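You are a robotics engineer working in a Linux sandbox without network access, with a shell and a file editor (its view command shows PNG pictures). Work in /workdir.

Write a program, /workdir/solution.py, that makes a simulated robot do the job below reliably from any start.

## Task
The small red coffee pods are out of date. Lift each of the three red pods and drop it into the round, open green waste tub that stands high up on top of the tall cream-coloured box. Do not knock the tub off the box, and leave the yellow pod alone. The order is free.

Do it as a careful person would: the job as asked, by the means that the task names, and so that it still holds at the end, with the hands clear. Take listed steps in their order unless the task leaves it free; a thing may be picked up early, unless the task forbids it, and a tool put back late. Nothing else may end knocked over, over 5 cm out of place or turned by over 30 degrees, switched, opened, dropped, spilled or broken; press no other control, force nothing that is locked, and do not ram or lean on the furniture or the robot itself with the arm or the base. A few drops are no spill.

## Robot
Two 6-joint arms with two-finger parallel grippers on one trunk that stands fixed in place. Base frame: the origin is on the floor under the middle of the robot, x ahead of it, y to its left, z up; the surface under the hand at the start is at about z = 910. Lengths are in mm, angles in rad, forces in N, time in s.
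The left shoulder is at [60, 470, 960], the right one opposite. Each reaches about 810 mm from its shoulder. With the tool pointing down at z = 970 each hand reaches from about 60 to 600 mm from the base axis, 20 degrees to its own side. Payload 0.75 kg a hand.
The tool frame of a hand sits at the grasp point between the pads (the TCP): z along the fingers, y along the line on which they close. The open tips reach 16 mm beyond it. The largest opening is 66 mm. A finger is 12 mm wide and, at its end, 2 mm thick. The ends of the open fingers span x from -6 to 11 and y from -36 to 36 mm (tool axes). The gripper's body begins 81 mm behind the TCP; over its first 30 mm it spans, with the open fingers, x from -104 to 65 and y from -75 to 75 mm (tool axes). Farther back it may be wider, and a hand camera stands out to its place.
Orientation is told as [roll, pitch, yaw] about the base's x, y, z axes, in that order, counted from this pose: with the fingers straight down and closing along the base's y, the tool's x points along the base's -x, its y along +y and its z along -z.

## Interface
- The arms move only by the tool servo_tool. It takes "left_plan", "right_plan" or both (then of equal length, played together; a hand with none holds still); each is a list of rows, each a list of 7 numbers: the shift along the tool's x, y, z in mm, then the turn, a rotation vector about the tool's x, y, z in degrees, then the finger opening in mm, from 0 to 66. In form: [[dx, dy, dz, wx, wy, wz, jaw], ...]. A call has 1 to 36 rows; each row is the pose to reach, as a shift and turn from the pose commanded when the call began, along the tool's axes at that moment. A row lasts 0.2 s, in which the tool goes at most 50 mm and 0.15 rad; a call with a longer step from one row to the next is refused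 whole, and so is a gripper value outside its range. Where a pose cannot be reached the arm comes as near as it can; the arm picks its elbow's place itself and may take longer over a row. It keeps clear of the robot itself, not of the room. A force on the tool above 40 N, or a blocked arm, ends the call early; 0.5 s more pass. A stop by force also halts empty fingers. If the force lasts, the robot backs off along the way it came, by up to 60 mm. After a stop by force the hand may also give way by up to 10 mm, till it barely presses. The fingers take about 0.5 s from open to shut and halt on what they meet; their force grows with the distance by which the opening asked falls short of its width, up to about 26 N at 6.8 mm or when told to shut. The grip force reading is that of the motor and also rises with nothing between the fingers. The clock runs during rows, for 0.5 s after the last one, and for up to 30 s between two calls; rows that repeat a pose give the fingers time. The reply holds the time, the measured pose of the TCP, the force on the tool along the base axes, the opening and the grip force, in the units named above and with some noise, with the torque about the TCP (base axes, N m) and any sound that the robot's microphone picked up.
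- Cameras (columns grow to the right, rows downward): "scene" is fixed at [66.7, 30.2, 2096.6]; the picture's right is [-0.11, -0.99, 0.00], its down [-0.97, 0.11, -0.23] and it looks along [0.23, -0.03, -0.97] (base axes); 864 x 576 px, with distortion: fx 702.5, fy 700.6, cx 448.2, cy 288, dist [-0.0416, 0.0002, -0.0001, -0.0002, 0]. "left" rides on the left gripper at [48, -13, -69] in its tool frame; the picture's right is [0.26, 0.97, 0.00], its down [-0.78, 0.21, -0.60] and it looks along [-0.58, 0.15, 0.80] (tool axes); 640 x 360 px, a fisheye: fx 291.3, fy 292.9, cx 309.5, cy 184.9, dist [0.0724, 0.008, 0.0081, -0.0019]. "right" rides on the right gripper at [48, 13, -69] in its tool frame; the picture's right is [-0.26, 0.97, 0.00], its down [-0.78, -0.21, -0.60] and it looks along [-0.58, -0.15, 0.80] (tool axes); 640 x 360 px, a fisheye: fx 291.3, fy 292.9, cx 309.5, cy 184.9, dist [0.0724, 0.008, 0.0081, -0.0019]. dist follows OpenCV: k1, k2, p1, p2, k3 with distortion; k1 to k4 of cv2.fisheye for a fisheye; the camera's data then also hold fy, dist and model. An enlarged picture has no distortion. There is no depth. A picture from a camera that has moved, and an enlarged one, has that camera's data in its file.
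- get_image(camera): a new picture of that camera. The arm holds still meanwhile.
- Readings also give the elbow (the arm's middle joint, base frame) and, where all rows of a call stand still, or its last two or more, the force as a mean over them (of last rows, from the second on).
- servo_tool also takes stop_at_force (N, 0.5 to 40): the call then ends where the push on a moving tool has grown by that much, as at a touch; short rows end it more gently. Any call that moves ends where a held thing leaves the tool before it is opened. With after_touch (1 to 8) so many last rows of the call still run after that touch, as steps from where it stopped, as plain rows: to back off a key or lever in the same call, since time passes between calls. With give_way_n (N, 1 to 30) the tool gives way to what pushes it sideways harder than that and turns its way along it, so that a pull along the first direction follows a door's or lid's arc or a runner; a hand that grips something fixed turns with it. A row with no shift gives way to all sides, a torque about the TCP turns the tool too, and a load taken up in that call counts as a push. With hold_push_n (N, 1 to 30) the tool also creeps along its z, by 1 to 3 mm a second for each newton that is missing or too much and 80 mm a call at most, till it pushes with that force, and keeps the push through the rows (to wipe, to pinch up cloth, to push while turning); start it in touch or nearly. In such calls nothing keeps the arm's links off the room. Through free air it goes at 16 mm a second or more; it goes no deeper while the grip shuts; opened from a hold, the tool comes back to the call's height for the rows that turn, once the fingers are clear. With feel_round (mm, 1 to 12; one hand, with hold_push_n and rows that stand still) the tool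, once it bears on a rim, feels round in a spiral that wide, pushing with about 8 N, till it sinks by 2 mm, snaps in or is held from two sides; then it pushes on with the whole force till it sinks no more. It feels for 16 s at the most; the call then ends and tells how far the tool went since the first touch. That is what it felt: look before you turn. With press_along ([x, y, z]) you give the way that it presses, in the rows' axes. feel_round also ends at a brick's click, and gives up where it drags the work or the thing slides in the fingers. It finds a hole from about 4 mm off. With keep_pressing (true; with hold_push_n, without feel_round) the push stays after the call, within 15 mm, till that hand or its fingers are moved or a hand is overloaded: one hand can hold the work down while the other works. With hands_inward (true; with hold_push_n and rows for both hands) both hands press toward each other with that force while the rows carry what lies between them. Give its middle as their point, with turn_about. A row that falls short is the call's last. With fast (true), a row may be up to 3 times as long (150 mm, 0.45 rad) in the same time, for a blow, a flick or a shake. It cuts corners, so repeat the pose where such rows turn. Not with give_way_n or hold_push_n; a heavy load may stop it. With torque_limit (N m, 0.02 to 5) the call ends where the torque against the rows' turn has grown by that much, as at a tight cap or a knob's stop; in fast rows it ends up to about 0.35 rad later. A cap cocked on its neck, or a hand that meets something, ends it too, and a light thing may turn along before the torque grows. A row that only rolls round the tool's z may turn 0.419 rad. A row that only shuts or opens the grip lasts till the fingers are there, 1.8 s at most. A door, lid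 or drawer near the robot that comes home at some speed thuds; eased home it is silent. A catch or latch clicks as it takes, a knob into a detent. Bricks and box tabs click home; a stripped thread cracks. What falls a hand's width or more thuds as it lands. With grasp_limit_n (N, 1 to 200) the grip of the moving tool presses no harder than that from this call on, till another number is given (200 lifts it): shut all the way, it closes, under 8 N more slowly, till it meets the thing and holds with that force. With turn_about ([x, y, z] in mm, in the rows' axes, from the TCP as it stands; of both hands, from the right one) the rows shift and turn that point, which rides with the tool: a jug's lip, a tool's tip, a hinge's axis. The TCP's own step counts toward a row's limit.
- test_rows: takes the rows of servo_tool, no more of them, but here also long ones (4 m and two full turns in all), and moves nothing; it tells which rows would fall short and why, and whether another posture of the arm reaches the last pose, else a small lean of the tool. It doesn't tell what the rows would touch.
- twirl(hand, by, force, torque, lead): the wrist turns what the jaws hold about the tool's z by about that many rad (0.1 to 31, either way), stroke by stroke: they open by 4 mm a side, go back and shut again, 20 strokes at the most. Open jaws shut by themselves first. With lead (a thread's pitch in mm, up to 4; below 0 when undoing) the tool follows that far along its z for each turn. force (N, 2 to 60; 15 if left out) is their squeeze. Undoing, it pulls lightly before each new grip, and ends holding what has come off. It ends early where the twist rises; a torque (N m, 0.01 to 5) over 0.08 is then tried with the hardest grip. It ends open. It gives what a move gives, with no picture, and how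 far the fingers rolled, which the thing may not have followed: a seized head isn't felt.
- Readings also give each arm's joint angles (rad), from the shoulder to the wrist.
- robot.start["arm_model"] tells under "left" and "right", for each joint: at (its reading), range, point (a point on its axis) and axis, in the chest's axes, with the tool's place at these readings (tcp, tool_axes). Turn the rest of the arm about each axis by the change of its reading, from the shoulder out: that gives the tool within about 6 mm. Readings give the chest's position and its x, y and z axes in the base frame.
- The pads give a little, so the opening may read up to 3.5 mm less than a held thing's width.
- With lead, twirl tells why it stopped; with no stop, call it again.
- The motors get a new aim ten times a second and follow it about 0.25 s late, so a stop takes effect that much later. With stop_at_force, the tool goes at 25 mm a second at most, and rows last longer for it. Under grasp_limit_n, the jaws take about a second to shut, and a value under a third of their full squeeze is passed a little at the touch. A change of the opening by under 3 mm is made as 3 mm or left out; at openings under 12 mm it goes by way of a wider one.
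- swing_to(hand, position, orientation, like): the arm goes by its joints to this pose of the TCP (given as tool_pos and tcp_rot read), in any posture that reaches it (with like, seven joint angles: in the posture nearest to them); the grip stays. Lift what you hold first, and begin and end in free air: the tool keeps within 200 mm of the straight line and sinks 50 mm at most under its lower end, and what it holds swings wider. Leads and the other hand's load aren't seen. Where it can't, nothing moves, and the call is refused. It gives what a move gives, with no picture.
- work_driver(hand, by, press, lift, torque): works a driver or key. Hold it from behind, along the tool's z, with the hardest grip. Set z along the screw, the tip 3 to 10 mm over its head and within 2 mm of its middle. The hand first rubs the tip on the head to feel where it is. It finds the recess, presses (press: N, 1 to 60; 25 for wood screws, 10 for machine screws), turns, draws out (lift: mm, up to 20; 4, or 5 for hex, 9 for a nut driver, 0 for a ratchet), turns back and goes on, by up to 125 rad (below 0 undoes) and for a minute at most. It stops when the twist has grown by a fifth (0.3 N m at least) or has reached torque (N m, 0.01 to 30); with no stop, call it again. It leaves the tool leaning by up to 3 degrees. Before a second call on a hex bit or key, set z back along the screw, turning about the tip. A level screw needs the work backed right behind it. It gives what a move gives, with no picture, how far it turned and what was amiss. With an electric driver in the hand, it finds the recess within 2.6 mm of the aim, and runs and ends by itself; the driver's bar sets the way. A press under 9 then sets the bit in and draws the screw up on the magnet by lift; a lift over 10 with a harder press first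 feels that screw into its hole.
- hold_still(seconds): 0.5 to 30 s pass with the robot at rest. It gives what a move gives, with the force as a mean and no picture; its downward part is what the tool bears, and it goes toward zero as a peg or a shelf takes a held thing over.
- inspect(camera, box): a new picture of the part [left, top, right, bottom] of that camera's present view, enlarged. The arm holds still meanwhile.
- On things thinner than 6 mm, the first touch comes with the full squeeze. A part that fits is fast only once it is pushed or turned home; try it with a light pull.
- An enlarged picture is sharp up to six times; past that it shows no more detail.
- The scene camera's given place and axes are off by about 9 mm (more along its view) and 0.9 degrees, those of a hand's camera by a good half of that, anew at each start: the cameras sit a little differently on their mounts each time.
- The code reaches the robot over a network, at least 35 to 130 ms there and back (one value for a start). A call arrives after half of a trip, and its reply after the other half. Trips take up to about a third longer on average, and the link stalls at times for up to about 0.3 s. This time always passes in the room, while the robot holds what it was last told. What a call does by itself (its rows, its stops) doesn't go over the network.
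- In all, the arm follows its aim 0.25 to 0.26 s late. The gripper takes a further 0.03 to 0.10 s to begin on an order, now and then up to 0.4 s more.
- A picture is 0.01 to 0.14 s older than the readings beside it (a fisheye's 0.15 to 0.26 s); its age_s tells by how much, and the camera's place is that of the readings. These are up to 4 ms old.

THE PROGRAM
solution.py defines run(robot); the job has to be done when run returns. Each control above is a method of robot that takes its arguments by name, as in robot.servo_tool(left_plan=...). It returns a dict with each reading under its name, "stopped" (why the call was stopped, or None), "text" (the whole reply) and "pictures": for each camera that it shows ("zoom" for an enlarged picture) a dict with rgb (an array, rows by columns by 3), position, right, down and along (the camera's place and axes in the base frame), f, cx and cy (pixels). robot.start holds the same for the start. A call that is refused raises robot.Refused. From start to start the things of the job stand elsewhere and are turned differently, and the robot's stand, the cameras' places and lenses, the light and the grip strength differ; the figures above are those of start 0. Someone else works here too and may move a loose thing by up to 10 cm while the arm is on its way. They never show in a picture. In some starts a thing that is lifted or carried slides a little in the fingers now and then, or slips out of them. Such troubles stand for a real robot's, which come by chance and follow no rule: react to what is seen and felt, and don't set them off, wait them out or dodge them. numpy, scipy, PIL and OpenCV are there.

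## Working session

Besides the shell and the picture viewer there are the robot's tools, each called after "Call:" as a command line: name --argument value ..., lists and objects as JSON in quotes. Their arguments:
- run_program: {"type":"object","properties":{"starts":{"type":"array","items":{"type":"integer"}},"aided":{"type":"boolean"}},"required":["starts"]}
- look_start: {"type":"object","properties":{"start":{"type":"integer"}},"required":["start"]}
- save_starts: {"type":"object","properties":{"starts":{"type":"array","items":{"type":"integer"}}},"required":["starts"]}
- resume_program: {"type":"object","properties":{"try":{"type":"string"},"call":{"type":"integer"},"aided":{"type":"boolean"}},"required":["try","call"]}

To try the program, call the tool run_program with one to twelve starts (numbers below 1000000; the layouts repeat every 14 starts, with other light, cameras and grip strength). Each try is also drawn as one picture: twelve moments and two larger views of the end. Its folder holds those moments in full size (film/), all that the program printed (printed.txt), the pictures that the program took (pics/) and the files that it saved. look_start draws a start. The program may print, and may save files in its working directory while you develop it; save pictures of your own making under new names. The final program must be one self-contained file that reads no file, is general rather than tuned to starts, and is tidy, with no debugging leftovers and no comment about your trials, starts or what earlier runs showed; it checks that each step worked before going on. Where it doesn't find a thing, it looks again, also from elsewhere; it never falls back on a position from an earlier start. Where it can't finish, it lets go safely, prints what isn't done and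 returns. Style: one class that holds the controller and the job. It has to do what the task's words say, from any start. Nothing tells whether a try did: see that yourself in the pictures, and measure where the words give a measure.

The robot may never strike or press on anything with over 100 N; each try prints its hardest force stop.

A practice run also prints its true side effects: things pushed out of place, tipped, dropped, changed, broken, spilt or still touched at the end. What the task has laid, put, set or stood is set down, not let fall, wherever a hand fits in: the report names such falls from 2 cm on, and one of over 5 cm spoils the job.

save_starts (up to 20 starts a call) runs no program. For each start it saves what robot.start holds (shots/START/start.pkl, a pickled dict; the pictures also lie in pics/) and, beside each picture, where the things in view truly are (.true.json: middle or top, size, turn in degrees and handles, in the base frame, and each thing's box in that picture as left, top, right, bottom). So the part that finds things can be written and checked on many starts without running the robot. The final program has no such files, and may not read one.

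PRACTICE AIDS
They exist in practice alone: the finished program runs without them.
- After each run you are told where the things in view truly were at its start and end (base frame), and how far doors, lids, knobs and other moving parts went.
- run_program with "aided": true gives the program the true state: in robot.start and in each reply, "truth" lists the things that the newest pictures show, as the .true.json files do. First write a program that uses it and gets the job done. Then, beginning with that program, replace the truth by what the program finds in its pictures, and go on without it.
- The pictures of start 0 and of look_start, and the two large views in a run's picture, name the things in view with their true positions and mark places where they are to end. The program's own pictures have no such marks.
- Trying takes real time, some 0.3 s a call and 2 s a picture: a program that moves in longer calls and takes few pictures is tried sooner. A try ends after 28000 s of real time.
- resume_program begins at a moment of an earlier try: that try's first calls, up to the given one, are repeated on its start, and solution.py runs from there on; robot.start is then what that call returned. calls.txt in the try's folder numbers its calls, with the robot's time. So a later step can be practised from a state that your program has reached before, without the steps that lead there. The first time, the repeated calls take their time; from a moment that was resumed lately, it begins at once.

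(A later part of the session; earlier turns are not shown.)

View /workdir/runs/027_start316/film.png

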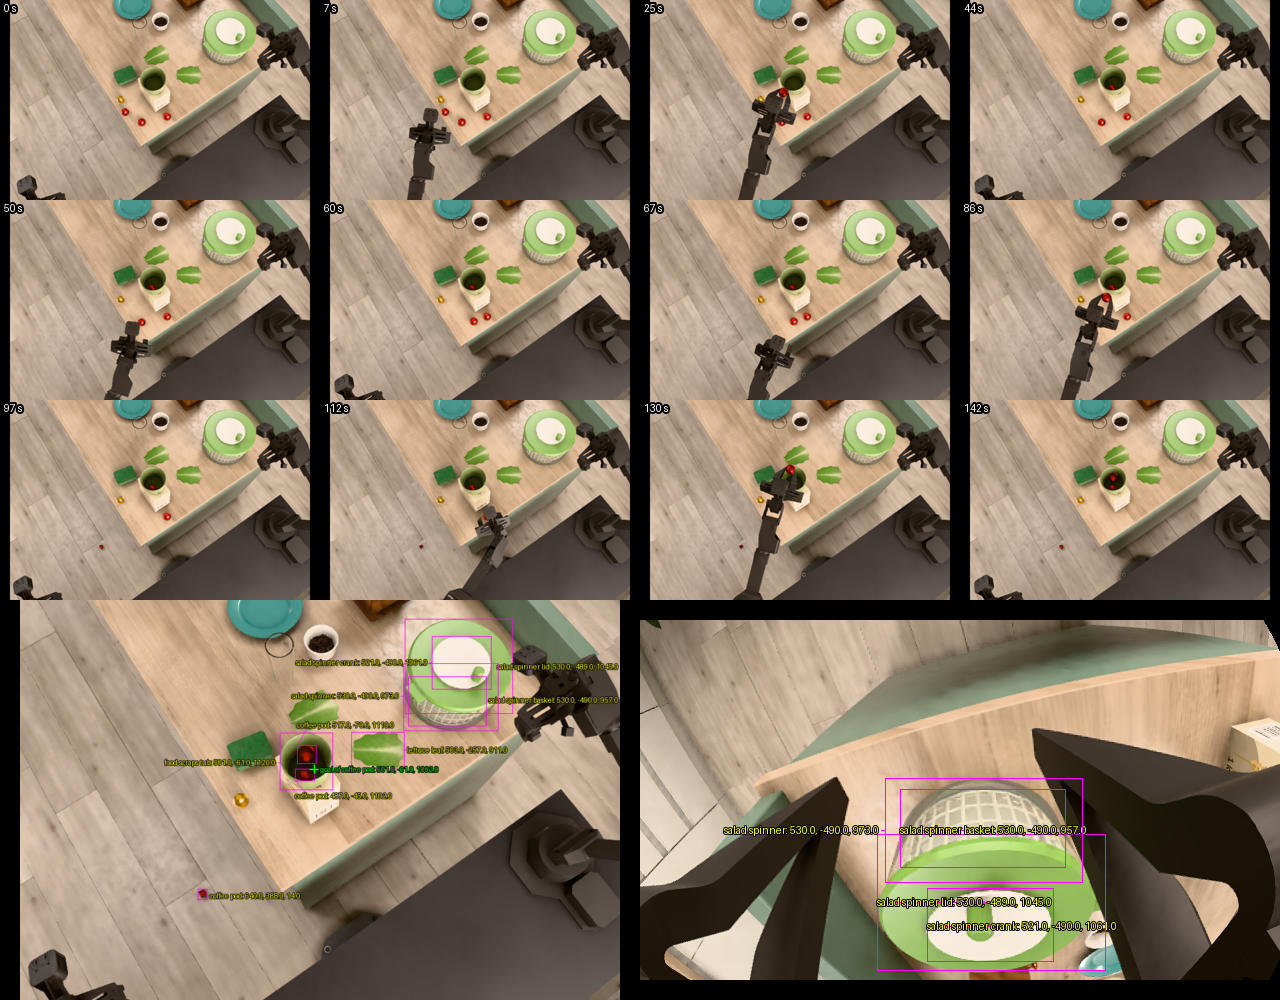

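```bash
cd /workdir && ls runs/027_start316/pics runs/027_start316/film && cat solution.py | sed -n 1,520p
```

```text
runs/027_start316/film:
00_0s.png
01_7s.png
02_25s.png
03_44s.png
04_50s.png
05_60s.png
06_67s.png
07_86s.png
08_97s.png
09_112s.png
10_130s.png
11_142s.png

runs/027_start316/pics:
000_left.json
000_left.png
000_right.json
000_right.png
000_scene.json
000_scene.png
001_scene.json
001_scene.png
004_zoom.json
004_zoom.png
005_scene.json
005_scene.png
007_zoom.json
007_zoom.png
010_zoom.json
010_zoom.png
017_left.json
017_left.png
026_scene.json
026_scene.png
029_zoom.json
029_zoom.png
030_scene.json
030_scene.png
032_zoom.json
032_zoom.png
035_scene.json
035_scene.png
038_zoom.json
038_zoom.png
039_scene.json
039_scene.png
041_zoom.json
041_zoom.png
044_zoom.json
044_zoom.png
052_left.json
052_left.png
056_scene.json
056_scene.png
059_zoom.json
059_zoom.png
060_scene.json
060_scene.png
062_zoom.json
062_zoom.png
064_zoom.json
064_zoom.png
072_left.json
072_left.png
080_scene.json
080_scene.png
"""Drop the three red coffee pods into the green tub on top of the tall box.

The scene camera maps the counter, the hand camera guides the fingers onto each
pod and over the tub, and every move is planned against a model of the arm and
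of the things on the counter. Lengths are in mm and angles in rad.
"""
import cv2
import numpy as np
from scipy.optimize import least_squares
from scipy.spatial.transform import Rotation

HANDS = ("left", "right")
UP = np.array([0.0, 0.0, 1.0])
POD_COUNT = 3
MAX_ROUNDS = 30
MAX_TRIES_PER_SPOT = 6

# Sizes of the things.
TABLE_Z = 910.0
BOX_HALF = np.array([60.0, 40.0])
BOX_TOP = TABLE_Z + 175
RIM_Z = BOX_TOP + 70
TUB_R, TUB_FOOT_R, TUB_WALL = 50.0, 45.0, 3.0
POD_R = 18.0
POD_FLANGE = ((18.4, -12.0), (18.4, -10.75))  # radius, height over the pod's middle
POD_BODY = ((14.1, -10.75), (11.8, 10.0), (5.5, 15.5))
POD_STEPS = ((17.0, TABLE_Z + 12), (12.5, TABLE_Z + 26))  # as an obstacle: radius, top
SEEMING_LEAN = np.radians(13)  # how far a pod at rest may seem to lean
UPRIGHT = np.cos(SEEMING_LEAN)

# The grip.
OPEN = 56.0
GRIP_FORCE = 20.0
GRIP_POINT = np.array([2.5, 0.0, 5.0])  # about where a held pod sits, in tool axes
GRIP_HEIGHT = 16.5  # of that point over the counter
TIP_CORNER = np.array([9.0, 0.0, 16.0])  # the lowest point of the tilted fingers
FIRM_WIDTH = 30.5  # a narrower grip holds a standing pod too high up on its taper
LIFT = 30.0
FAR_VIEW, NEAR_VIEW, LAST_VIEW = np.array(  # from the grip to the pod at each look, tool axes
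    [[-30.0, 0.0, 145.0], [0.0, 0.0, 55.0], [0.0, 0.0, 16.0]])
RIM_VIEW = np.array([18.0, 0.0, 105.0])  # from the held pod to the rim when looking at it
FINGER_SECTIONS = (  # z, least x, greatest x, thickness
    (16, -3, 9, 2), (10, -6, 11, 5), (4, -8, 12, 7), (-4, -12, 14, 11),
    (-12, -16, 16, 15), (-22, -21, 19, 19), (-34, -28, 22, 24),
    (-46, -32, 32, 29), (-58, -32, 34, 32), (-72, -26, 26, 32))

# The pictures.
FIRST_DOUBT = 25.0  # how far off the map may be until a hand has seen a pod close up
FINGERTIP_VIEW = [190, 10, 430, 220]
CELL = 2.0
PLAN = np.moveaxis(np.mgrid[100:900:CELL, -600:600:CELL], 0, -1)


class PodClearer:
    """Controller and job. A step that fails raises RuntimeError and is tried anew."""

    def __init__(self, robot):
        self.robot, self.state = robot, robot.start
        self.lean = {hand: np.eye(3) for hand in HANDS}  # true tool axes in the read ones
        self.home = {hand: self.pose(hand) for hand in HANDS}
        self.aim = dict(self.home)  # the commanded poses, which the soft joints trail
        self.jaw = dict.fromkeys(HANDS, OPEN)
        self.arm = {hand: self.read_arm(hand) for hand in HANDS}
        self.eye = {hand: (robot.start["pictures"][hand]["position"] - p) @ R
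                    for hand, (p, R) in self.home.items()}  # camera place in tool axes
        self.eye_score = dict.fromkeys(HANDS, 0.3)
        self.practised = set()  # the hands whose lean has been measured

        self.tub = self.box = self.contents = None
        self.pods = []  # (place, whether it was seen whole) of the red pods on the counter
        self.things = np.empty((0, 4))  # upright cylinders: x, y, radius, top
        self.shift = np.zeros(3)  # from the map to the arm's readings, where the hand works
        self.counter_shift = np.zeros(3)  # the same down on the counter
        self.shift_doubt = FIRST_DOUBT
        self.pending_match = None
        self.tried = []
        self.picked_at = None
        self.binned = 0

    # ------------------------------------------------------------------ the job

    def work(self):
        """Clear the red pods one by one, looking afresh after each pod or setback."""
        for _ in range(MAX_ROUNDS):
            try:
                self.park()
                if not self.survey():
                    break
                hand = self.loaded_hand()
                if hand is None:
                    choice = self.choose() or self.search()
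                    if choice is None:
                        break
                    hand = choice[0]
                    self.pick(*choice)
                self.deliver(hand)
            except (RuntimeError, self.robot.Refused) as setback:
                print(f"Looking again: {setback}")
        self.finish()

    def finish(self):
        """Leave the hands empty and clear, and tell how the job stands."""
        for step in (self.put_back, self.park):
            try:
                step()
            except (RuntimeError, self.robot.Refused) as setback:
                print(f"Could not withdraw: {setback}")
        if self.tub is None:
            print("Not done: the green tub is not to be seen on its box.")
        if self.binned >= POD_COUNT and not self.pods:
            print("Done: the three red pods are in the tub.")
        else:
            print(f"Not done: {self.binned} of {POD_COUNT} red pods were seen to land in "
                  f"the tub and {len(self.pods)} are seen outside it.")

    def survey(self):
        """Map the tub, the box, the pods and the clutter; False if the tub isn't found."""
        picture, self.tub = self.overview()
        if self.tub is None:
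            return False
        self.box = self.find_box(picture)
        self.pods, yellow, clutter = self.find_things(picture)
        self.things = np.reshape([[*place[:2], *step] for place, _ in self.pods + yellow
                                  for step in POD_STEPS] + clutter, (-1, 4))

        if self.pending_match and self.still_there(self.pending_match[0], self.pods):
            self.register(*self.pending_match)
        self.pending_match, self.shift = None, self.counter_shift

        contents = self.tub_contents(picture)
        if self.picked_at is not None and self.loaded_hand() is None:
            self.picked_at = None
            if self.gained_pod(self.contents, contents):
                self.binned, self.tried = self.binned + 1, []
                print(f"Pod {self.binned} is in the tub.")
        self.contents = contents
        return True

    def overview(self):
        """A scene picture and the tub in it, looking again with a raised hand if need be."""
        picture = self.scene_picture()
        tub = self.find_tub(picture, 0.45)
        for hand in HANDS:
            if tub is None:
                picture, side_view = self.look_from_side(hand)
                tub = self.find_tub(picture, 0.45, self.find_tub(side_view, 0.25))
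        return picture, tub

    def look_from_side(self, hand):
        """Raise a hand high beside the work: the scene picture then, and the hand's own."""
        place = self.home[hand][0] * [0.8, 0.6, 0] + (RIM_Z + 140) * UP
        self.travel(hand, place, self.attitude(-np.sign(place[1]) * 0.9, 0.45))
        picture, side_view = self.scene_picture(), self.hand_picture(hand)
        self.park()
        return picture, dict(side_view, position=side_view["position"] - self.shift)

    def choose(self):
        """The easiest (hand, place, seen whole, attitude) among the mapped pods, or None."""
        best_cost, best = np.inf, None
        for place, whole in self.pods:
            if len(self.headings_tried(place)) >= MAX_TRIES_PER_SPOT:
                continue
            for hand in HANDS:
                cost, R = self.plan_grasp(hand, place + self.shift, UP, FAR_VIEW)
                across = max((self.tub - place)[1] * np.sign(self.home[hand][0][1]), 0)
                cost += 30 * (not whole) + 0.4 * across + 15 * (hand not in self.practised)
                if cost < best_cost:
                    best_cost, best = cost, (hand, place, whole, R)
        return best

    def search(self):
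        """Look behind the box from either side if a pod is unaccounted for."""
        if self.binned + len(self.pods) >= POD_COUNT:
            return None
        for hand in HANDS:
            found = self.find_things(self.look_from_side(hand)[1])[0]
            self.pods = [(self.off_box(place), False) for place, _ in found
                         if np.linalg.norm((place - self.tub)[:2]) < 200]
            self.shift_doubt = FIRST_DOUBT
            choice = self.choose()
            if choice:
                return choice
        return None

    def pick(self, hand, place, whole, R):
        """Close in on the pod mapped at place and grip it."""
        self.tried.append((place, np.arctan2(R[1, 2], R[0, 2])))
        self.jaw[hand] = OPEN
        self.travel(hand, *self.grip_pose(place + self.shift, R, FAR_VIEW))
        if self.state[hand + "_grip_width"] < OPEN - 5:
            raise RuntimeError("the fingers have not opened")
        pod, axis = self.spot_pod(hand, place)
        self.confirm_map(place, whole, pod)

        R = self.plan_grasp(hand, pod, axis, NEAR_VIEW)[1]
        if R is None:
            raise RuntimeError("there is no room to grip the pod")
        self.travel(hand, *self.grip_pose(pod, R, NEAR_VIEW), pace=20)
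        pod, axis = self.track_pod(hand, pod, axis, 22)
        if whole:
            self.register(place, pod)
        self.things = self.things_beside(pod)
        self.grip(hand, pod, axis, R)
        self.picked_at = self.pose(hand)

    def grip(self, hand, pod, axis, R):
        """Shut the fingers on the widest part of the pod, anew if it gives way before them."""
        ahead, lead = np.cross(R[:, 1], UP), 0.0
        for attempt in range(3):
            self.move(hand, self.grasp_pose(pod, axis, R, LAST_VIEW))
            before, (pod, axis) = pod, self.track_pod(hand, pod, axis, 12)
            if attempt:  # a pod that was squeezed out ahead has been taken too short
                lead += np.clip(0.5 * (pod - before) @ ahead, -2, 2.5)
            grasp = self.grasp_pose(pod + lead * ahead, axis, R)
            self.move(hand, grasp)
            self.settle(hand, *grasp, 1.5, 5.0)
            self.set_jaw(hand, 0.0)
            if self.loaded_hand() != hand:
                raise RuntimeError("the fingers missed the pod")
            if self.state[hand + "_grip_width"] > FIRM_WIDTH or axis[2] < 0.7 or attempt == 2:
                return
            self.set_jaw(hand, OPEN)

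    def confirm_map(self, place, whole, pod):
        """Check that nothing has been moved, and tie the map to the pod that the hand sees."""
        picture = self.scene_picture()
        tub = self.find_tub(picture, 0.6)
        red, yellow, _ = self.find_things(picture)
        strays = [found for found, seen_whole in red + yellow if seen_whole
                  and np.all(np.linalg.norm(self.things[:, :2] - found[:2], axis=1) > 10)]
        if whole and strays or tub is not None and np.linalg.norm(tub - self.tub) > 8:
            raise RuntimeError("something has been moved")
        if not whole:
            return
        if np.linalg.norm(pod - place - self.shift) > 10 and not self.still_there(place, red):
            self.pending_match = (place, pod)
            self.tried.pop()
            raise RuntimeError("the hand camera and the map disagree about the pod")
        self.register(place, pod)

    def register(self, place, pod):
        self.shift = self.counter_shift = pod - place
        self.shift_doubt = 0.0

    @staticmethod
    def still_there(place, pods):
        return any(whole and np.linalg.norm(found - place) < 4 for found, whole in pods)

    def deliver(self, hand):
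        """Lift the held pod, carry it to the tub, let it drop in and draw back."""
        self.check_held(hand)
        R = self.plan_over_tub(hand, [self.tub + self.shift + 36 * UP], 0)[1]
        self.travel(hand, *self.grip_pose(self.tub + self.shift, R, RIM_VIEW), pace=24, rise=LIFT)
        for _ in range(3):
            lookout = self.grip_pose(self.tub + self.shift, R, RIM_VIEW)
            self.settle(hand, *lookout, 8.0, 30.0)
            if self.sight_tub(hand) < 14:
                break
        else:
            raise RuntimeError("the hand camera's views of the tub disagree")

        offsets = np.vstack([np.zeros(3), 13 * self.circle(8)])
        heights = np.arange(24, 56, 4)
        spots = self.tub + self.shift + offsets[:, None] + heights[:, None] * UP
        costs = self.crowding(offsets)[:, None] + 0.4 * heights
        drop = self.plan_over_tub(hand, spots.reshape(-1, 3), costs.ravel())
        entry = self.grip_pose(self.tub + self.shift + 35 * UP, drop[1], 35 * UP)
        self.move(hand, entry, drop)
        self.settle(hand, *drop, 5.0, 12.0)
        self.check_held(hand)
        self.set_jaw(hand, OPEN)
        self.move(hand, (entry[0] + 10 * UP, entry[1]), lookout)

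    def put_back(self):
        """Stand a pod that could not be delivered where it was taken from."""
        hand = self.loaded_hand()
        if hand is not None:
            p, R = self.picked_at
            self.things = self.things_beside(p)
            self.travel(hand, p + 2 * LIFT * UP, R, rise=LIFT)
            self.move(hand, (p + 15 * UP, R))
            try:
                self.move(hand, (p + UP, R))
            finally:
                self.set_jaw(hand, OPEN)

    def park(self):
        """Bring both hands home, clear of the work and out of the scene camera's view."""
        for hand in HANDS:
            p, R = self.pose(hand)
            if np.linalg.norm(p - self.home[hand][0]) < 45:
                continue
            if self.loaded_hand() != hand:
                self.jaw[hand] = OPEN
            back = p + 45 * UP - 25 * R[:, 2]
            hemmed_in = self.clearance(hand, self.ik(hand, p, R)[0])[0] < 30
            if hemmed_in and self.ik(hand, back, R)[1][0]:
                self.move(hand, (back, R))
            self.travel(hand, *self.home[hand])

    def loaded_hand(self):
        """The hand whose fingers are shut on something of a pod's width, or None."""
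        for hand in HANDS:
            if self.jaw[hand] == 0 and 22 < self.state[hand + "_grip_width"] < 40:
                return hand
        return None

    def check_held(self, hand):
        if self.loaded_hand() != hand:
            raise RuntimeError("the pod has slipped out of the fingers")

    # ----------------------------------------------------------------- planning

    def plan_grasp(self, hand, pod, axis, view):
        """Cost and attitude of the roomiest grasp, or (inf, None)."""
        heading, tilt = self.grid(np.radians(np.arange(-180, 180, 7.5)),
                                  np.radians(np.arange(20, 51, 5))).T
        R = self.attitude(heading, tilt)
        stages = np.array([self.grasp_pose(pod, axis, R, back)[0]
                           for back in (view, NEAR_VIEW, LAST_VIEW, 0)])
        solutions = [self.ik(hand, p, R) for p in (*stages, stages[-1] + 2 * LIFT * UP)]
        ok = np.all([reached for _, reached in solutions], axis=0)
        if not ok.any():
            return np.inf, None
        heading, tilt, R, others = heading[ok], tilt[ok], R[ok], self.things_beside(pod)
        q = np.array([joints[ok] for joints, _ in solutions])
        tower, things, ground = (gap.reshape(len(q), -1) for gap in
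                                 self.gaps(hand, q.reshape(-1, 6), others))
        tower[0] -= self.shift_doubt
        tower, things, q = tower.min(0), things.min(0), q[3]
        sight = np.linspace(stages[:3, ok] + R @ self.eye[hand], pod - 12 * UP, 12, axis=2)
        sight = self.thing_gaps(sight - self.shift, others) - np.linspace(3, POD_R, 12)

        cost = (np.maximum(35 - tower, 0) + 4 * np.maximum(15 - tower, 0)
                + np.maximum(20 - things, 0) + 5 * np.maximum(6 - things, 0)
                + 2 * np.maximum(-sight.min(2), 0).sum(0)
                + 8 * np.abs(tilt - 0.55) + 4 * np.abs(q[:, 3])
                + 10 * np.maximum(0.7 - q[:, 4], 0) + 20 * np.maximum(0.9 - q[:, 2], 0))
        if axis[2] < 0.7:  # a pod on its side is gripped across or along its axis
            askew = heading - np.arctan2(axis[1], axis[0])
            cost += 25 * np.sin(2 * askew) ** 2 + 12 * np.sin(askew) ** 2
        earlier = self.headings_tried(pod - self.shift)
        if view is NEAR_VIEW:  # the hand is there already: spare it a needless turn
            cost += 6 * Rotation.from_matrix(R @ self.pose(hand)[1].T).magnitude()
            earlier = earlier[:-1]
        for before in earlier:
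            cost += 5 + 20 * np.exp(12 * (np.cos(heading - before) - 1))
        least_gap = np.clip(self.beside_box(pod - self.shift) - 14, 0, 4)
        cost[(tower < least_gap) | (things < -8) | (ground.min(0) < -20)] = np.inf
        return cost.min(), R[cost.argmin()] if np.isfinite(cost.min()) else None

    def headings_tried(self, place):
        return [heading for spot, heading in self.tried if np.linalg.norm(spot - place) < 20]

    def plan_over_tub(self, hand, spots, costs):
        """The best pose that holds the pod at one of the spots over or beside the tub."""
        index, tilt = self.grid(np.arange(len(spots)), np.radians(np.arange(46, 81, 2))).T
        index = index.astype(int)
        spot = np.asarray(spots)[index]
        reach = spot - self.arm[hand]["shoulder"]
        p, R = self.grip_pose(spot, self.attitude(np.arctan2(reach[:, 1], reach[:, 0]), tilt))
        q, ok = self.ik(hand, p, R)
        gap = self.gaps(hand, q, self.things[:0])[0]
        cost = (np.broadcast_to(costs, len(spots))[index] + 15 * np.abs(tilt - 0.95)
                + 60 * np.maximum(0.8 - q[:, 2], 0) + 2 * np.maximum(18 - gap, 0))
        cost[~ok | (gap < 10)] = np.inf
        if not np.isfinite(cost.min()):
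            raise RuntimeError("the tub is out of reach")
        return p[cost.argmin()], R[cost.argmin()]

    def crowding(self, offsets):
        """A cost for each offset from the tub's middle that favours its empty parts."""
        filled = self.disc_cells(TUB_R, flat=False)[self.contents > 0]
        if len(filled) < 20:
            return -0.2 * np.linalg.norm(offsets, axis=1)
        return -0.6 * np.linalg.norm(offsets[:, None] - filled, axis=-1).mean(1)

    def plan_route(self, hand, start, goal):
        """Joint angles along a curve from start to goal that bends round what is in the way.

        A held pod is kept near the box, so that it is over the counter and not over its edge.
        """
        loaded = self.loaded_hand() == hand and self.tub is not None

        def curves(bends, count):
            u = np.linspace(0, 1, count)[:, None]
            waves = np.sin(np.pi * u * [1, 2, 3])
            return start + u * (goal - start) + waves @ bends.reshape(-1, 3, 6)

        def score(bends, _):
            q = curves(bends, 14)[:, 1:-1].reshape(-1, 6)
            gap = self.clearance(hand, q)
            cost = np.maximum(45 - gap, 0) ** 2
            if loaded:
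                away = np.linalg.norm((self.fk(hand, q)[0] - self.shift - self.tub)[:, :2], axis=1)
                cost = 0.2 * cost + 8 * np.maximum(30 - gap, 0) ** 2 + 6 * np.maximum(away - 95, 0)
            cost += 6000 * np.maximum(-self.joint_slack(hand, q), 0)
            return -cost.reshape(len(bends), -1).mean(1) - 150 * (bends ** 2).sum(1)

        spread = np.outer([1, 0.4, 0.2], [0.12, 0.15, 0.15, 0.2, 0.15, 0.15]).ravel()
        bend = np.zeros(len(spread))
        if score(bend[None], 0)[0] < -1:
            bend = self.optimise(score, spread, 16 if loaded else 6, 150)[0]
        route = curves(bend[None], 400)[0]
        gap = self.clearance(hand, route[::7])
        if gap.min() < min(15, gap[0] - 4, gap[-1] - 4):
            raise RuntimeError("there is no clear way for the arm")
        return route

    def things_beside(self, pod):
        """The mapped things but for the pod itself and what it lies on."""
        distance = np.linalg.norm(self.things[:, :2] - (pod - self.shift)[:2], axis=1)
        return self.things[distance > self.things[:, 2] + 8]

    def clearance(self, hand, q):
        tower, things, table = self.gaps(hand, q, self.things)
        return np.min([tower - self.shift_doubt, things + 15, table + 10], axis=0)

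    def gaps(self, hand, q, things):
        """Least distances of hand and forearm from box and tub, other things and counter."""
        p, R, wrist, elbow = self.fk(hand, q)
        outline = self.outline(hand)
        forearm = np.linspace(wrist, elbow, 8, axis=1)
        points = np.concatenate([p[:, None] + outline @ R.swapaxes(1, 2), forearm], 1) - self.shift
        girth = np.r_[np.zeros(len(outline)), np.full(8, 40.0)]
        xy, z = points[..., :2], points[..., 2]

        tower = np.full(z.shape, 500.0)
        ground = TABLE_Z  # rises away from the box and beyond it, where unmapped things may stand
        if self.tub is not None:
            away = np.linalg.norm(xy - self.tub[:2], axis=-1)
            ground += np.maximum(np.interp(away, [300, 450], [0, 170]),
                                 np.interp(xy[..., 0] - self.tub[0], [160, 210], [0, 170]))
            tower = np.minimum(self.solid(self.beside_box(points), z - BOX_TOP),
                               self.solid(away - TUB_R, np.maximum(z - RIM_Z, BOX_TOP - z)))
        return [(gap - girth).min(1)
                for gap in (tower, self.thing_gaps(points, things), z - ground)]

    def beside_box(self, points):
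        """The signed distance of points on the map from the box's sides."""
        local = (points[..., :2] - self.box[:2]) @ self.turn("z", self.box[2])[:2, :2]
        return self.solid(*np.moveaxis(np.abs(local) - BOX_HALF, -1, 0))

    def off_box(self, place):
        """The spot nearest to place where a pod has room beside the box."""
        spots = place + self.disc_cells(BOX_HALF[1] + 2 * POD_R)
        spots = spots[self.beside_box(spots) > POD_R]
        return spots[np.linalg.norm(spots - place, axis=1).argmin()]

    def thing_gaps(self, points, things):
        """The distance of each point from the nearest of the things."""
        gap = np.full(points.shape[:-1], 500.0)
        for x, y, radius, top in things:
            beside = np.hypot(points[..., 0] - x, points[..., 1] - y) - radius
            gap = np.minimum(gap, self.solid(beside, points[..., 2] - top))
        return gap

    @staticmethod
    def solid(beside, above):
        """The signed distance from a solid, given those from its side and from its top."""
        return (np.hypot(np.maximum(beside, 0), np.maximum(above, 0))
                + np.minimum(np.maximum(beside, above), 0))

    def outline(self, hand):
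        """Points on the fingers, the gripper's body, its cameras and a held pod, in tool axes."""
        def block(*spans):
            points = self.grid(*(np.linspace(a, b, int(np.ceil(abs(b - a) / 22)) + 1)
                                 for a, b in spans))
            return points[np.any((points == points.min(0)) | (points == points.max(0)), 1)]

        side = -1 if hand == "left" else 1
        parts = [[[x, sign * (OPEN / 2 + y), z] for z, *xs, thickness in FINGER_SECTIONS
                  for x in xs for y in (0, thickness) for sign in (-1, 1)],
                 block((-32, 30), (-75, 75), (-100, -76)),
                 block((45, 65), (4 * side, 26 * side), (-88, -68)),
                 block((-106, -62), (-23, 23), (-135, -97)),
                 block((-115, -106), (-23, 23), (-122, -106)),
                 block((-22, 22), (-32, 32), (-200, -135))]
        if self.jaw[hand] == 0:
            parts.append(GRIP_POINT + block((-12, 12), (-12, 12), (-8, 16)))
        return np.vstack(parts)

    # --------------------------------------------------------------- kinematics

    def read_arm(self, hand):
        model = self.robot.start["arm_model"][hand]
        point = np.array(model["point"])
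        upper = point[3] - point[1]
        return {"shoulder": point[1] + self.state["chest position"],
                "upper": np.linalg.norm(upper),
                "fore": np.linalg.norm(point[5] - point[3]),
                "hand": np.linalg.norm(model["tcp"] - point[5]),
                "bend": np.arctan2(upper[0], upper[2]) - model["at"][1],
                "range": np.delete(model["range"], 2, axis=0)}

    def fk(self, hand, q):
        """Tool place, tool axes, wrist and elbow for rows of six joint angles."""
        arm, turn = self.arm[hand], self.turn
        base = turn("z", q[:, 0])
        elbow = arm["shoulder"] + arm["upper"] * (base @ turn("y", q[:, 1] + arm["bend"]))[:, :, 2]
        fore = base @ turn("y", q[:, 1] + q[:, 2])
        wrist = elbow + arm["fore"] * fore[:, :, 2]
        R = fore @ turn("z", q[:, 3]) @ turn("y", q[:, 4]) @ turn("z", q[:, 5])
        return wrist + arm["hand"] * R[:, :, 2], R @ self.lean[hand], wrist, elbow

    def ik(self, hand, p, R):
        """Elbow-up joint angles for tool poses, and whether they are well within reach."""
        arm, p = self.arm[hand], np.atleast_2d(p)
        R = np.broadcast_to(R, (len(p), 3, 3)) @ self.lean[hand].T
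        wrist = p - arm["hand"] * R[:, :, 2] - arm["shoulder"]
        a, b, d = arm["upper"], arm["fore"], np.linalg.norm(wrist, axis=1)
        yaw, out = np.arctan2(wrist[:, 1], wrist[:, 0]), np.hypot(wrist[:, 0], wrist[:, 1])
        slope = np.arctan2(out, wrist[:, 2])
        upper = slope - np.arccos(np.clip((a * a + d * d - b * b) / (2 * a * d), -1, 1))
        fore = slope + np.arccos(np.clip((b * b + d * d - a * a) / (2 * b * d), -1, 1))
        W = (self.turn("z", yaw) @ self.turn("y", fore)).swapaxes(1, 2) @ R
        q = np.c_[yaw, upper - arm["bend"], fore - upper + arm["bend"],
                  np.arctan2(W[:, 1, 2], W[:, 0, 2]), np.arccos(W[:, 2, 2].clip(-1, 1)),
                  np.arctan2(W[:, 2, 1], -W[:, 2, 0])]
        return q, (self.joint_slack(hand, q) > 0) & (out > 110)
```

```bash
cd /workdir && sed -n 520,1021p solution.py
```

```text
        return q, (self.joint_slack(hand, q) > 0) & (out > 110)

    def joint_slack(self, hand, q):
        """How far the joints are from their limits, a straight elbow and a straight wrist."""
        low, high = (self.arm[hand]["range"] + [0.2, -0.2]).T
        low = np.maximum(low, [-np.pi, -np.pi, 0.58, -2.0, 0.35, -np.pi])
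        high = np.minimum(high, [np.pi, np.pi, np.pi, 2.0, np.pi, np.pi])
        return np.minimum(q - low, high - q).min(-1)

    def attitude(self, heading, tilt):
        """Tool axes with the fingers tilted from straight down toward a heading."""
        return self.turn("z", heading) @ self.turn("y", np.pi - tilt)

    @staticmethod
    def grip_pose(pod, R, view=0.0):
        return pod - R @ (GRIP_POINT + view), R

    def grasp_pose(self, pod, axis, R, view=0.0):
        """The pose that puts the pads on the pod's flange, where a squeeze can't wedge it out."""
        ahead = np.cross(R[..., 1], UP)
        if axis[2] < 0.7:  # on its side: stop short of a flange that lies against the box
            flange = pod - 9 * (ahead @ axis)[..., None] * ahead
            short = np.clip(20 - self.beside_box(flange - self.shift), 0, 14)
            return self.grip_pose(flange - short[..., None] * ahead, R, view)
        lead = 10.5 * np.linalg.norm(R[..., :2, 2], axis=-1, keepdims=True) - 7  # grows with tilt
        return pod + lead * ahead + (1.5 - GRIP_HEIGHT) * UP - R @ (TIP_CORNER + view), R

    # ------------------------------------------------------------------- motion

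    def pose(self, hand):
        """The tool's place as read, and its axes corrected by what the camera has shown."""
        R = Rotation.from_euler("xyz", self.state[hand + "_tcp_rot"]).as_matrix()
        return np.array(self.state[hand + "_tool_pos"]), R * [-1, 1, -1] @ self.lean[hand]

    def travel(self, hand, p, R, pace=32, rise=0.0):
        """Go straight up by rise, then to a pose along a route clear of everything mapped."""
        start = self.ik(hand, self.aim[hand][0] + rise * UP, self.aim[hand][1] @ self.lean[hand])
        goal = self.ik(hand, p, R)
        places, axes = self.fk(hand, self.plan_route(hand, start[0][0], goal[0][0]))[:2]
        ascent = np.linspace(places[0] - rise * UP, places[0], 30)
        self.follow(hand, np.r_[ascent, places], np.r_[axes[[0] * len(ascent)], axes], pace)

    def move(self, hand, *poses):
        """Go slowly from where the tool has got to through the poses, in straight lines."""
        poses = (self.pose(hand), *poses)
        u = np.linspace(0, 1, 200)[:, None]
        places, axes = [], []
        for (p0, R0), (p1, R1) in zip(poses, poses[1:]):
            places.append(p0 + u * (p1 - p0))
            twist = Rotation.from_matrix(R0.T @ R1).as_rotvec()
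            axes.append(R0 @ Rotation.from_rotvec(u * twist).as_matrix())
        self.follow(hand, np.concatenate(places), np.concatenate(axes), 14)

    def settle(self, hand, p, R, wanted, allowed):
        """Take up the play of the soft joints until the tool is at p."""
        for _ in range(5):
            if np.linalg.norm(self.pose(hand)[0] - p) < wanted:
                return
            self.move(hand, (p, R))
        if np.linalg.norm(self.pose(hand)[0] - p) > allowed:
            raise RuntimeError("the hand does not get to its place")

    def follow(self, hand, places, axes, pace):
        """Shift the command along a dense path, easing in and out, at most pace mm a row."""
        turns = Rotation.from_matrix(axes[1:] @ axes[:-1].swapaxes(1, 2)).magnitude()
        steps = np.maximum(np.linalg.norm(np.diff(places, axis=0), axis=1), 300 * turns)
        way = np.r_[0, np.cumsum(steps)]
        u = np.linspace(0, 1, int(1.3 * way[-1] / pace) + 3)
        marks = np.searchsorted(way, way[-1] * (u - np.sin(2 * np.pi * u) / (8 * np.pi)))
        marks = np.r_[marks, marks[-1], marks[-1]].clip(0, len(way) - 1)
        for first in range(0, len(marks) - 1, 28):
            origin, part = marks[first], marks[first + 1:first + 29]
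            turn = Rotation.from_matrix(axes[part] @ axes[origin].T)
            self.servo(hand, places[part] - places[origin], turn.as_rotvec())

    def set_jaw(self, hand, width):
        self.jaw[hand] = width
        self.servo(hand, np.zeros((4, 3)), np.zeros((4, 3)), grasp_limit_n=GRIP_FORCE)

    def servo(self, hand, shifts, turns, **options):
        """Play rows of shifts and rotation vectors, given in the base's axes."""
        p, R = self.aim[hand]
        plan = np.c_[shifts @ R, np.degrees(turns @ R), np.full(len(shifts), self.jaw[hand])]
        self.state = self.robot.servo_tool(**{hand + "_plan": plan.tolist()}, **options)
        self.aim[hand] = p + shifts[-1], Rotation.from_rotvec(turns[-1]).as_matrix() @ R
        p, R = self.pose(hand)
        if self.state["stopped"] or np.linalg.norm(p - self.aim[hand][0]) > 50:
            self.aim[hand] = p, R @ self.lean[hand].T
            raise RuntimeError(self.state["stopped"] or "the arm fell short")

    # --------------------------------------------------- seeing the whole counter

    def scene_picture(self):
        return self.robot.get_image(camera="scene")["pictures"]["scene"]

    def find_tub(self, picture, least_score, hint=None):
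        """The middle of a round rim of the tub's size with a dark green inside, or None."""
        view = self.plan_view(picture, RIM_Z)
        gx, gy = np.gradient(np.log(np.nan_to_num(view) + 30), axis=(0, 1))
        edges = ((gx + 1j * gy) ** 2).sum(-1)
        edges /= np.abs(edges) + 0.06 ** 2
        cells = self.disc_cells(TUB_R + 6, flat=False) @ [1, 1j, 0]
        band = np.exp(-((np.abs(cells) - TUB_R + 1) / 2.5) ** 2)
        band = band / band.sum() * np.exp(2j * np.angle(cells))
        rim = self.correlate(edges.real, band.real) + self.correlate(edges.imag, band.imag)
        inside, green, dark = (self.coverage(mask, TUB_R - 5) for mask in (
            self.is_green(view) | self.is_red(view) | (view[..., 1] < 40),
            self.is_green(view), view[..., 1] < 90))
        score = rim * inside * np.minimum(green / 0.3, 1) * np.minimum(dark / 0.3, 1)
        if hint is not None:  # a fainter match will do where another camera sees the tub too
            score[np.linalg.norm(PLAN - hint[:2], axis=-1) < 60] *= 1.6
        best = np.unravel_index(score.argmax(), score.shape)
        return np.r_[PLAN[best], RIM_Z] if score[best] > least_score else None

    def find_box(self, picture):
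        """x, y and turn of the box under the tub, from its outline against the redder wood."""
        foot = np.c_[BOX_HALF * [[1, 1], [-1, 1], [-1, -1], [1, -1]], np.full(4, TABLE_Z)]
        top = foot + (BOX_TOP - TABLE_Z) * UP
        edges = self.lines(np.vstack([foot, foot, top]),
                           np.vstack([np.roll(foot, -1, 0), top, np.roll(top, -1, 0)]))
        offsets = np.arange(-9, 10, 3)
        trials = self.grid(self.tub[0] + offsets, self.tub[1] + offsets,
                           np.radians(np.arange(-90, 90, 3)))
        R, centre = self.turn("z", trials[:, 2]), trials * [1, 1, 0]
        eye = (picture["position"] - centre)[:, None] @ R
        facing = 1 * (((eye - foot) * np.roll(self.circle(4), -1, 0)).sum(-1) > 0)
        outward = np.c_[facing, np.roll(facing, 1, 1) - facing, 1 - facing]
        pixels = self.project(picture, self.placed(edges, R, centre))
        inner, outer = self.either_side(self.smooth(picture, 0.7), pixels, 1.5)
        step = np.nan_to_num(np.log((outer + 30) / (inner + 30))) * outward[..., None, None]
        step[self.is_green(inner) | self.is_green(outer)] = 0
        contrast = (np.abs(np.tanh(step.mean(-1) / 0.12).mean(2))
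                    + np.tanh((step[..., 1] - step[..., 0]) / 0.04).mean(2))
        length = np.linalg.norm(pixels[:, :, -1] - pixels[:, :, 0], axis=-1)
        return trials[(contrast * length).sum(1).argmax()]

    def find_things(self, picture):
        """The red pods, the yellow pods and the green clutter on the counter round the box."""
        rim = self.tub + (TUB_R + 3) * self.circle(24)
        tub = self.project(picture, np.vstack([rim, rim - (RIM_Z - BOX_TOP) * UP]))
        rgb = cv2.fillConvexPoly(np.array(picture["rgb"], np.uint8, order="C"),
                                 cv2.convexHull(tub.astype(np.int32)), (128, 128, 128))
        view = self.plan_view(dict(picture, rgb=rgb), TABLE_Z + 4)
        near = np.linalg.norm(PLAN - self.tub[:2], axis=-1) < 360

        clutter, eye = [], picture["position"]
        green = self.is_green(view) & (view[..., 2] < 0.7 * view[..., 1] - 6)
        green = cv2.morphologyEx(green.astype(np.uint8), cv2.MORPH_OPEN, np.ones((3, 3)))
        for contour in cv2.findContours(green, cv2.RETR_EXTERNAL, cv2.CHAIN_APPROX_NONE)[0]:
            middle, size, _ = cv2.minAreaRect(contour)
            narrow, wide = CELL * np.sort(size)
            if narrow > 30 and wide < 2.2 * narrow:
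                rise = np.interp(wide, [140, 200], [35, 185])  # large things are taken to be tall
                nearer = 1 - 0.6 * rise / (eye[2] - TABLE_Z)
                centre = PLAN[0, 0] + CELL * np.array(middle[::-1])
                clutter.append([*(eye[:2] + nearer * (centre - eye[:2])),
                                nearer * (narrow + wide) / 4, TABLE_Z + rise])
        return (self.find_pods(self.is_red(view) & near, 0.2),
                self.find_pods(self.is_yellow(view) & near, 0.45), clutter)

    def find_pods(self, mask, least_fill):
        """(place, whether seen whole) of each pod-sized patch in a mask of the plan view."""
        pods, rest = [], mask.copy()
        for _ in range(10):
            fill = self.coverage(rest, POD_R)
            best = np.unravel_index(fill.argmax(), fill.shape)
            if fill[best] < least_fill:
                break
            distance = np.linalg.norm(PLAN - PLAN[best], axis=-1)
            patch = distance < POD_R + 4
            around = mask[~patch & (distance < POD_R + 12)].mean()
            if around < 0.4:
                pods.append((np.r_[PLAN[patch & rest].mean(0), TABLE_Z + GRIP_HEIGHT],
                             fill[best] > 0.8 and around < 0.08))
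            rest &= ~patch
        return pods

    def tub_contents(self, picture):
        """The brightness of what is red in the tub, over a level plane halfway down in it."""
        cells = self.tub + self.disc_cells(TUB_R, flat=False) - 45 * UP
        eye = picture["position"]
        crossing = eye + (cells - eye) * ((RIM_Z - eye[2]) / (cells[..., 2:] - eye[2]))
        through = np.linalg.norm(crossing - self.tub, axis=-1) < TUB_R - TUB_WALL
        colours = self.sample(self.smooth(picture, 0.7), self.project(picture, cells))
        return np.where(through & self.is_red(colours), colours[..., 0], 0)

    @staticmethod
    def gained_pod(before, after):
        """Whether red shows in the tub where there was none, or a clearly brighter red."""
        new = after > 1.4 * cv2.dilate(before, np.ones((3, 3)))
        return new.sum() * CELL ** 2 > 0.1 * np.pi * POD_R ** 2

    # ------------------------------------------------- seeing with a hand camera

    def hand_picture(self, hand, close_up=False):
        """A picture from a hand camera, placed by the corrected pose of the hand."""
        if close_up:
            picture = self.robot.inspect(camera=hand, box=FINGERTIP_VIEW)["pictures"]["zoom"]
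        else:
            picture = self.robot.get_image(camera=hand)["pictures"][hand]
        p, R = self.pose(hand)
        axes = {key: picture[key] @ R @ self.lean[hand].T for key in ("right", "down", "along")}
        if close_up:
            self.locate_eye(hand, dict(picture, position=self.eye[hand], **axes))
        return dict(picture, position=p + R @ self.eye[hand],
                    **{key: R @ axis for key, axis in axes.items()})

    def locate_eye(self, hand, picture):
        """Correct the camera's place on its mount by the dark outline of the fingertips."""
        half = self.state[hand + "_grip_width"] / 2
        edges = self.lines([[-15.5, half + 3.6, -20], [-2.5, half, 16], [7.5, half + 2.1, 16]],
                           [[-2.5, half, 16], [7.5, half, 16], [14.3, half + 18.3, -20]])
        edges = np.vstack([edges, edges[:, ::-1] * [1, -1, 1]])

        def score(shifts, progress):
            width = 16 * 0.1 ** progress
            inner, outer = self.either_side(np.log(self.smooth(picture, width / 2) + 20),
                                            self.project(picture, edges - shifts[:, None, None]),
                                            width)
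            return np.nan_to_num(np.tanh((outer - inner).mean(-1) / 0.7)).mean((1, 2))

        shift, quality = self.optimise(score, [4, 4, 6], 8, 1500)
        if quality > self.eye_score[hand]:
            self.eye[hand], self.eye_score[hand] = self.eye[hand] + shift, quality

    def spot_pod(self, hand, place):
        """Place and axis of the mapped pod, told from its neighbours by how they stand.

        A pod that stands upright also shows how the hand truly leans.
        """
        expected = place + self.shift
        on_its_side, on_its_head = 0.96 * self.circle(8) - 0.28 * UP, self.turn("x", 3.1) @ UP
        seen = self.see_pods(hand, expected, 130, [UP, *on_its_side, on_its_head])
        places = np.array([pod for pod, _, _ in seen])
        _, axis, match = max(seen, key=lambda fit: fit[2] * (fit[1][2] > UPRIGHT))
        sure = axis[2] > UPRIGHT and match > (0.9 if hand in self.practised else 0.8)
        level = self.swing(axis, UP) if sure else np.eye(3)
        p, R = self.pose(hand)
        places = p + (places - p) @ level.T

        mapped = np.array([pod for pod, _ in self.pods]) - place
        misfit = np.linalg.norm((places - places[:, None])[:, :, None] - mapped, axis=-1)
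        distance = np.linalg.norm(places - expected, axis=1)
        best = np.argmin(distance + misfit.min(2).clip(0, 30).sum(1))
        if distance[best] > 35 + self.shift_doubt:
            raise RuntimeError("the pod is not where it was")
        if sure:
            self.lean[hand] = self.lean[hand] @ R.T @ level @ R
            self.practised.add(hand)
        return places[best], level @ seen[best][1]

    def track_pod(self, hand, expected, axis, tolerance):
        """Place and axis of a pod that was seen a moment ago."""
        seen = self.see_pods(hand, expected, tolerance + 12, [axis])
        pod, axis, _ = min(seen, key=lambda fit: np.linalg.norm(fit[0] - expected))
        if np.linalg.norm(pod - expected) > tolerance:
            raise RuntimeError("the pod is not where it was")
        return pod, axis

    def see_pods(self, hand, around, reach, axes):
        """(place, axis, match) of the red pods before the hand, trying each of the axes."""
        picture = self.hand_picture(hand, close_up=True)
        eye, seen = picture["position"], []
        for guess, rays in self.red_patches(picture):
            if np.linalg.norm(guess - around) > reach + 0.2 * np.linalg.norm(around - eye):
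                continue
            best = (0, None, None)
            for index, axis in enumerate(axes):
                match, centre, found = self.fit_pod(eye, rays, guess, axis)
                lean = np.ptp(np.arccos(np.clip([found[2], axis[2]], -1, 1)))
                match -= 0.25 * (lean > SEEMING_LEAN) + 0.1 * (index > 0)
                best = max(best, (match, centre, found), key=lambda fit: fit[0])
                if best[0] > 0.88:
                    break
            match, centre, axis = best
            if match > 0.5:
                lowest = min(height * axis[2] - radius * np.hypot(*axis[:2]) * (abs(axis[2]) < 0.9)
                             for radius, height in POD_FLANGE + POD_BODY)
                seen.append((centre + (lowest + GRIP_HEIGHT) * UP, axis, match))
        if not seen:
            raise RuntimeError("the hand camera shows no red pod near the expected place")
        return seen

    def red_patches(self, picture):
        """For each round red patch: where a pod of that size would be, and its outline's rays."""
        colours = self.smooth(picture, 1.0)
        red = self.is_red(colours).astype(np.uint8)
        hidden = cv2.dilate(self.is_yellow(colours).astype(np.uint8), np.ones((9, 9)),
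                            borderValue=1)  # by the yellow pod or the picture's edge
        contours = cv2.findContours(red, cv2.RETR_EXTERNAL, cv2.CHAIN_APPROX_NONE)[0]
        contours = [contour for contour in contours if len(contour) > 100]
        red = cv2.drawContours(np.zeros_like(red), contours, -1, 1, cv2.FILLED)
        depth = cv2.distanceTransform(np.pad(red, 1), cv2.DIST_L2, cv2.DIST_MASK_PRECISE)
        depth = depth[1:-1, 1:-1]

        def rays(pixels):
            local = (pixels - [picture["cx"], picture["cy"]]) / picture["f"]
            return np.c_[local, np.ones(len(local))] @ self.camera_axes(picture)

        for _ in range(6):
            _, radius, _, middle = cv2.minMaxLoc(depth)
            if radius < 18:
                return
            outline = np.vstack(contours)[:, 0]
            outline = outline[(hidden[outline[:, 1], outline[:, 0]] == 0)
                              & (np.linalg.norm(outline - middle, axis=1) < 1.9 * radius)]
            if len(outline) > 60:
                offset = rays(np.array([middle]))[0] * picture["f"] * 14 / radius
                yield picture["position"] + offset, rays(outline[::len(outline) // 160 + 1])
            depth = cv2.circle(depth.copy(), middle, int(1.25 * radius), 0, cv2.FILLED)

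    def fit_pod(self, eye, rays, centre, axis):
        """Fit the pod's shape to the rays along its outline: share matched, centre and axis."""
        frame = self.swing(UP, (centre - eye) / np.linalg.norm(centre - eye))
        seen = rays @ frame
        seen = seen[:, :2] / seen[:, 2:]
        ring = self.circle(60)
        parts = [np.vstack([radius * ring + height * UP for radius, height in part])
                 for part in (POD_FLANGE, POD_BODY)]
        upright, extents = self.swing(UP, axis), seen @ ring[:, :2].T

        def axes(x):
            return upright @ Rotation.from_rotvec([*x[3:] / 60, 0]).as_matrix()

        def miss(x):
            """How far each seen point lies outside the pod's silhouette."""
            offset, R = centre + x[:3] - eye, axes(x)
            points = [(part @ R.T + offset) @ frame for part in parts]
            support = [((p[:, :2] / p[:, 2:]) @ ring[:, :2].T).max(0) for p in points]
            return (extents - np.array(support)[:, None]).max(2).min(0) * np.linalg.norm(offset)

        x = np.zeros(5)
        for stiffness, slack in ((3.0, 2.0), (0.1, 0.4)):
            x = least_squares(lambda x: np.r_[miss(x), stiffness * x[3:]], x,
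                              loss="cauchy", f_scale=slack, max_nfev=25).x
        misses, middle = np.abs(miss(x)), (centre + x[:3] - eye) @ frame
        bearings = np.angle((seen[misses < 0.7] - middle[:2] / middle[2]) @ [1, 1j], deg=True)
        match = len(np.unique(bearings // 10)) / 36
        return match - np.median(misses.clip(0, 0.3)) / 3, centre + x[:3], axes(x)[:, 2]

    def sight_tub(self, hand):
        """Check that a red pod is in the fingers and tie the map to the rim seen before them.

        Returns how far off the map was.
        """
        picture = self.hand_picture(hand)
        p, R = self.pose(hand)
        between = self.project(picture, p + (GRIP_POINT + self.disc_cells(14)) @ R.T)
        if self.is_red(self.sample(self.smooth(picture, 1.0), between[None])).mean() < 0.2:
            raise RuntimeError("no red pod shows between the fingers")

        centre = self.tub + self.shift
        view = picture["position"] - centre
        ring = self.circle(60) @ self.turn("z", np.arctan2(view[1], view[0])).T
        radius = np.where(ring @ view > TUB_R, TUB_R - TUB_WALL, TUB_R)  # near side: inner edge
        graze = np.arccos(min(1, (TUB_R + 4) / np.hypot(*view[:2])))
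        sides = self.turn("z", np.array([graze, -graze])) @ ring[0]
        walls = self.lines(TUB_R * sides, TUB_FOOT_R * sides - (RIM_Z - BOX_TOP) * UP)
        edges = np.vstack([(radius[:, None] * ring).reshape(6, 10, 3), [walls[0, ::-1], walls[1]]])
        spread = np.array([10, 10, 8, 0.04, 0.04])

        def contrast(x, width):
            """How clearly each point of the outline shows; NaN outside the picture."""
            tilt = Rotation.from_rotvec(np.c_[x[:, 3:], np.zeros(len(x))]).as_matrix()
            pixels = self.project(picture, self.placed(edges, tilt, centre + x[:, :3]))
            outer, inner = self.either_side(self.smooth(picture, width / 2), pixels, width)
            step = np.tanh(np.linalg.norm(np.log((inner + 20) / (outer + 20)), axis=-1) / 0.35)
            return step * (self.is_green(inner) & ~self.is_red(outer))

        def score(x, progress):
            steps = np.nan_to_num(contrast(x, 6 * 0.2 ** progress), nan=0.4)  # unseen is neutral
            return steps.mean((1, 2)) - 0.004 * ((x / spread) ** 2).sum(1)

        x = self.optimise(score, spread, 12, 2000)[0]
        steps, correction = contrast(x[None], 1.2), np.linalg.norm(x[:3])
        if np.isfinite(steps).mean() < 0.2 or np.nanmean(steps) < 0.35 or correction > 35:
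            raise RuntimeError("the hand camera does not show the tub at the expected place")
        self.shift = self.shift + x[:3]
        return correction

    # ------------------------------------------------------------ picture helpers

    @staticmethod
    def camera_axes(picture):
        return np.array([picture["right"], picture["down"], picture["along"]])

    def project(self, picture, points):
        local = (points - picture["position"]) @ self.camera_axes(picture).T
        xy, depth, k = local[..., :2], local[..., 2:], picture.get("dist")
        if picture.get("model") == "fisheye":
            radius = np.linalg.norm(xy, axis=-1, keepdims=True) + 1e-9
            angle = np.arctan2(radius, depth)
            xy = xy / radius * angle * np.polyval([*k[::-1], 1], angle ** 2)
        else:
            xy = xy / np.maximum(depth, 1)
            if k is not None:
                xy = xy * np.polyval([k[4], k[1], k[0], 1], (xy ** 2).sum(-1, keepdims=True))
        return xy * [picture["f"], picture.get("fy", picture["f"])] + [picture["cx"], picture["cy"]]

    def plan_view(self, picture, z):
        """The picture laid onto the level plane at height z."""
        plane = np.dstack([PLAN, np.full(PLAN.shape[:2], z)])
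        return self.sample(self.smooth(picture, 0.7), self.project(picture, plane))

    def either_side(self, image, pixels, width):
        """The colours on the two sides of curves given as (trial, curve, point, 2) pixels."""
        tangent = np.gradient(pixels, axis=-2)
        normal = tangent[..., ::-1] * [width, -width]
        normal /= np.linalg.norm(tangent, axis=-1, keepdims=True) + 1e-9
        return [self.sample(image, (pixels + sign * normal).reshape(len(pixels), -1, 2))
                .reshape(*pixels.shape[:-1], 3) for sign in (-1, 1)]

    def coverage(self, mask, radius):
        """The share of a disc round each cell of the plan view that the mask covers."""
        disc = np.linalg.norm(self.disc_cells(radius, flat=False), axis=-1) < radius
        return self.correlate(mask, disc / disc.sum())

    @staticmethod
    def correlate(image, kernel):
        return cv2.filter2D(image.astype(np.float32), -1, np.ascontiguousarray(kernel))

    @staticmethod
    def smooth(picture, sigma):
        return cv2.GaussianBlur(picture["rgb"].astype(np.float32), (0, 0), sigma)

    @staticmethod
    def sample(image, pixels):
        return cv2.remap(image, pixels.astype(np.float32), None, cv2.INTER_LINEAR,
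                         borderValue=(np.nan,) * 3)

    @staticmethod
    def is_red(colours):
        r, g, b = np.moveaxis(colours, -1, 0)
        return (r + b - 2 * g > 0.3 * (r + 20)) & (r > b)

    @staticmethod
    def is_green(colours):
        r, g, b = np.moveaxis(colours, -1, 0)
        return (2 * g - r - b > 0.27 * (g + 20)) & (g > 0.9 * r)

    @staticmethod
    def is_yellow(colours):
        r, g, b = np.moveaxis(colours, -1, 0)
        return (g - b > 0.5 * (g + 20)) & (r > 1.05 * g) & (g > 0.55 * r)

    # ----------------------------------------------------------- geometry helpers

    @staticmethod
    def optimise(score, spread, rounds, size):
        """The best vector near zero and its score, by breeding from the best random trials."""
        random = np.random.default_rng(0)
        trials = random.normal(size=(size, len(spread))) * spread
        trials[0] = 0
        for progress in np.linspace(0, 1, rounds):
            scores = score(trials, progress)
            best = trials[np.argsort(-scores)[:size // 15]]
            trials = best[np.arange(size) % len(best)]
            trials[len(best):] += random.multivariate_normal(
                np.zeros(len(spread)), 0.5 * np.cov(best.T), size - len(best))
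        return best[0], scores.max()

    @staticmethod
    def turn(axis, angles):
        vectors = np.multiply.outer(angles, np.eye(3)["xyz".index(axis)])
        return Rotation.from_rotvec(vectors).as_matrix()

    @staticmethod
    def swing(a, b):
        """The shortest rotation that takes unit vector a to unit vector b."""
        cross = np.cross(a, b)
        sine = np.linalg.norm(cross)
        return Rotation.from_rotvec(cross * np.arctan2(sine, a @ b) / (sine + 1e-12)).as_matrix()

    @staticmethod
    def placed(curves, R, origins):
        """Copies of the curves, one for each rotation and origin."""
        return curves @ R.swapaxes(1, 2)[:, None] + origins[:, None, None]

    @staticmethod
    def grid(*axes):
        return np.stack(np.meshgrid(*axes, indexing="ij"), -1).reshape(-1, len(axes))

    @staticmethod
    def lines(starts, ends):
        return np.linspace(starts, ends, 12, axis=1)[:, 1:-1]

    @staticmethod
    def circle(count):
        angles = np.linspace(0, 2 * np.pi, count, endpoint=False)
        return np.c_[np.cos(angles), np.sin(angles), np.zeros(count)]

    def disc_cells(self, radius, flat=True):
        """Level cells round the origin: a list of those within radius, or their whole square."""
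        steps = CELL * np.arange(-(radius // CELL), radius // CELL + 1)
        cells = self.grid(steps, steps, [0.0])
        if flat:
            return cells[np.linalg.norm(cells, axis=1) < radius]
        return cells.reshape(len(steps), len(steps), 3)


def run(robot):
    PodClearer(robot).work()
```

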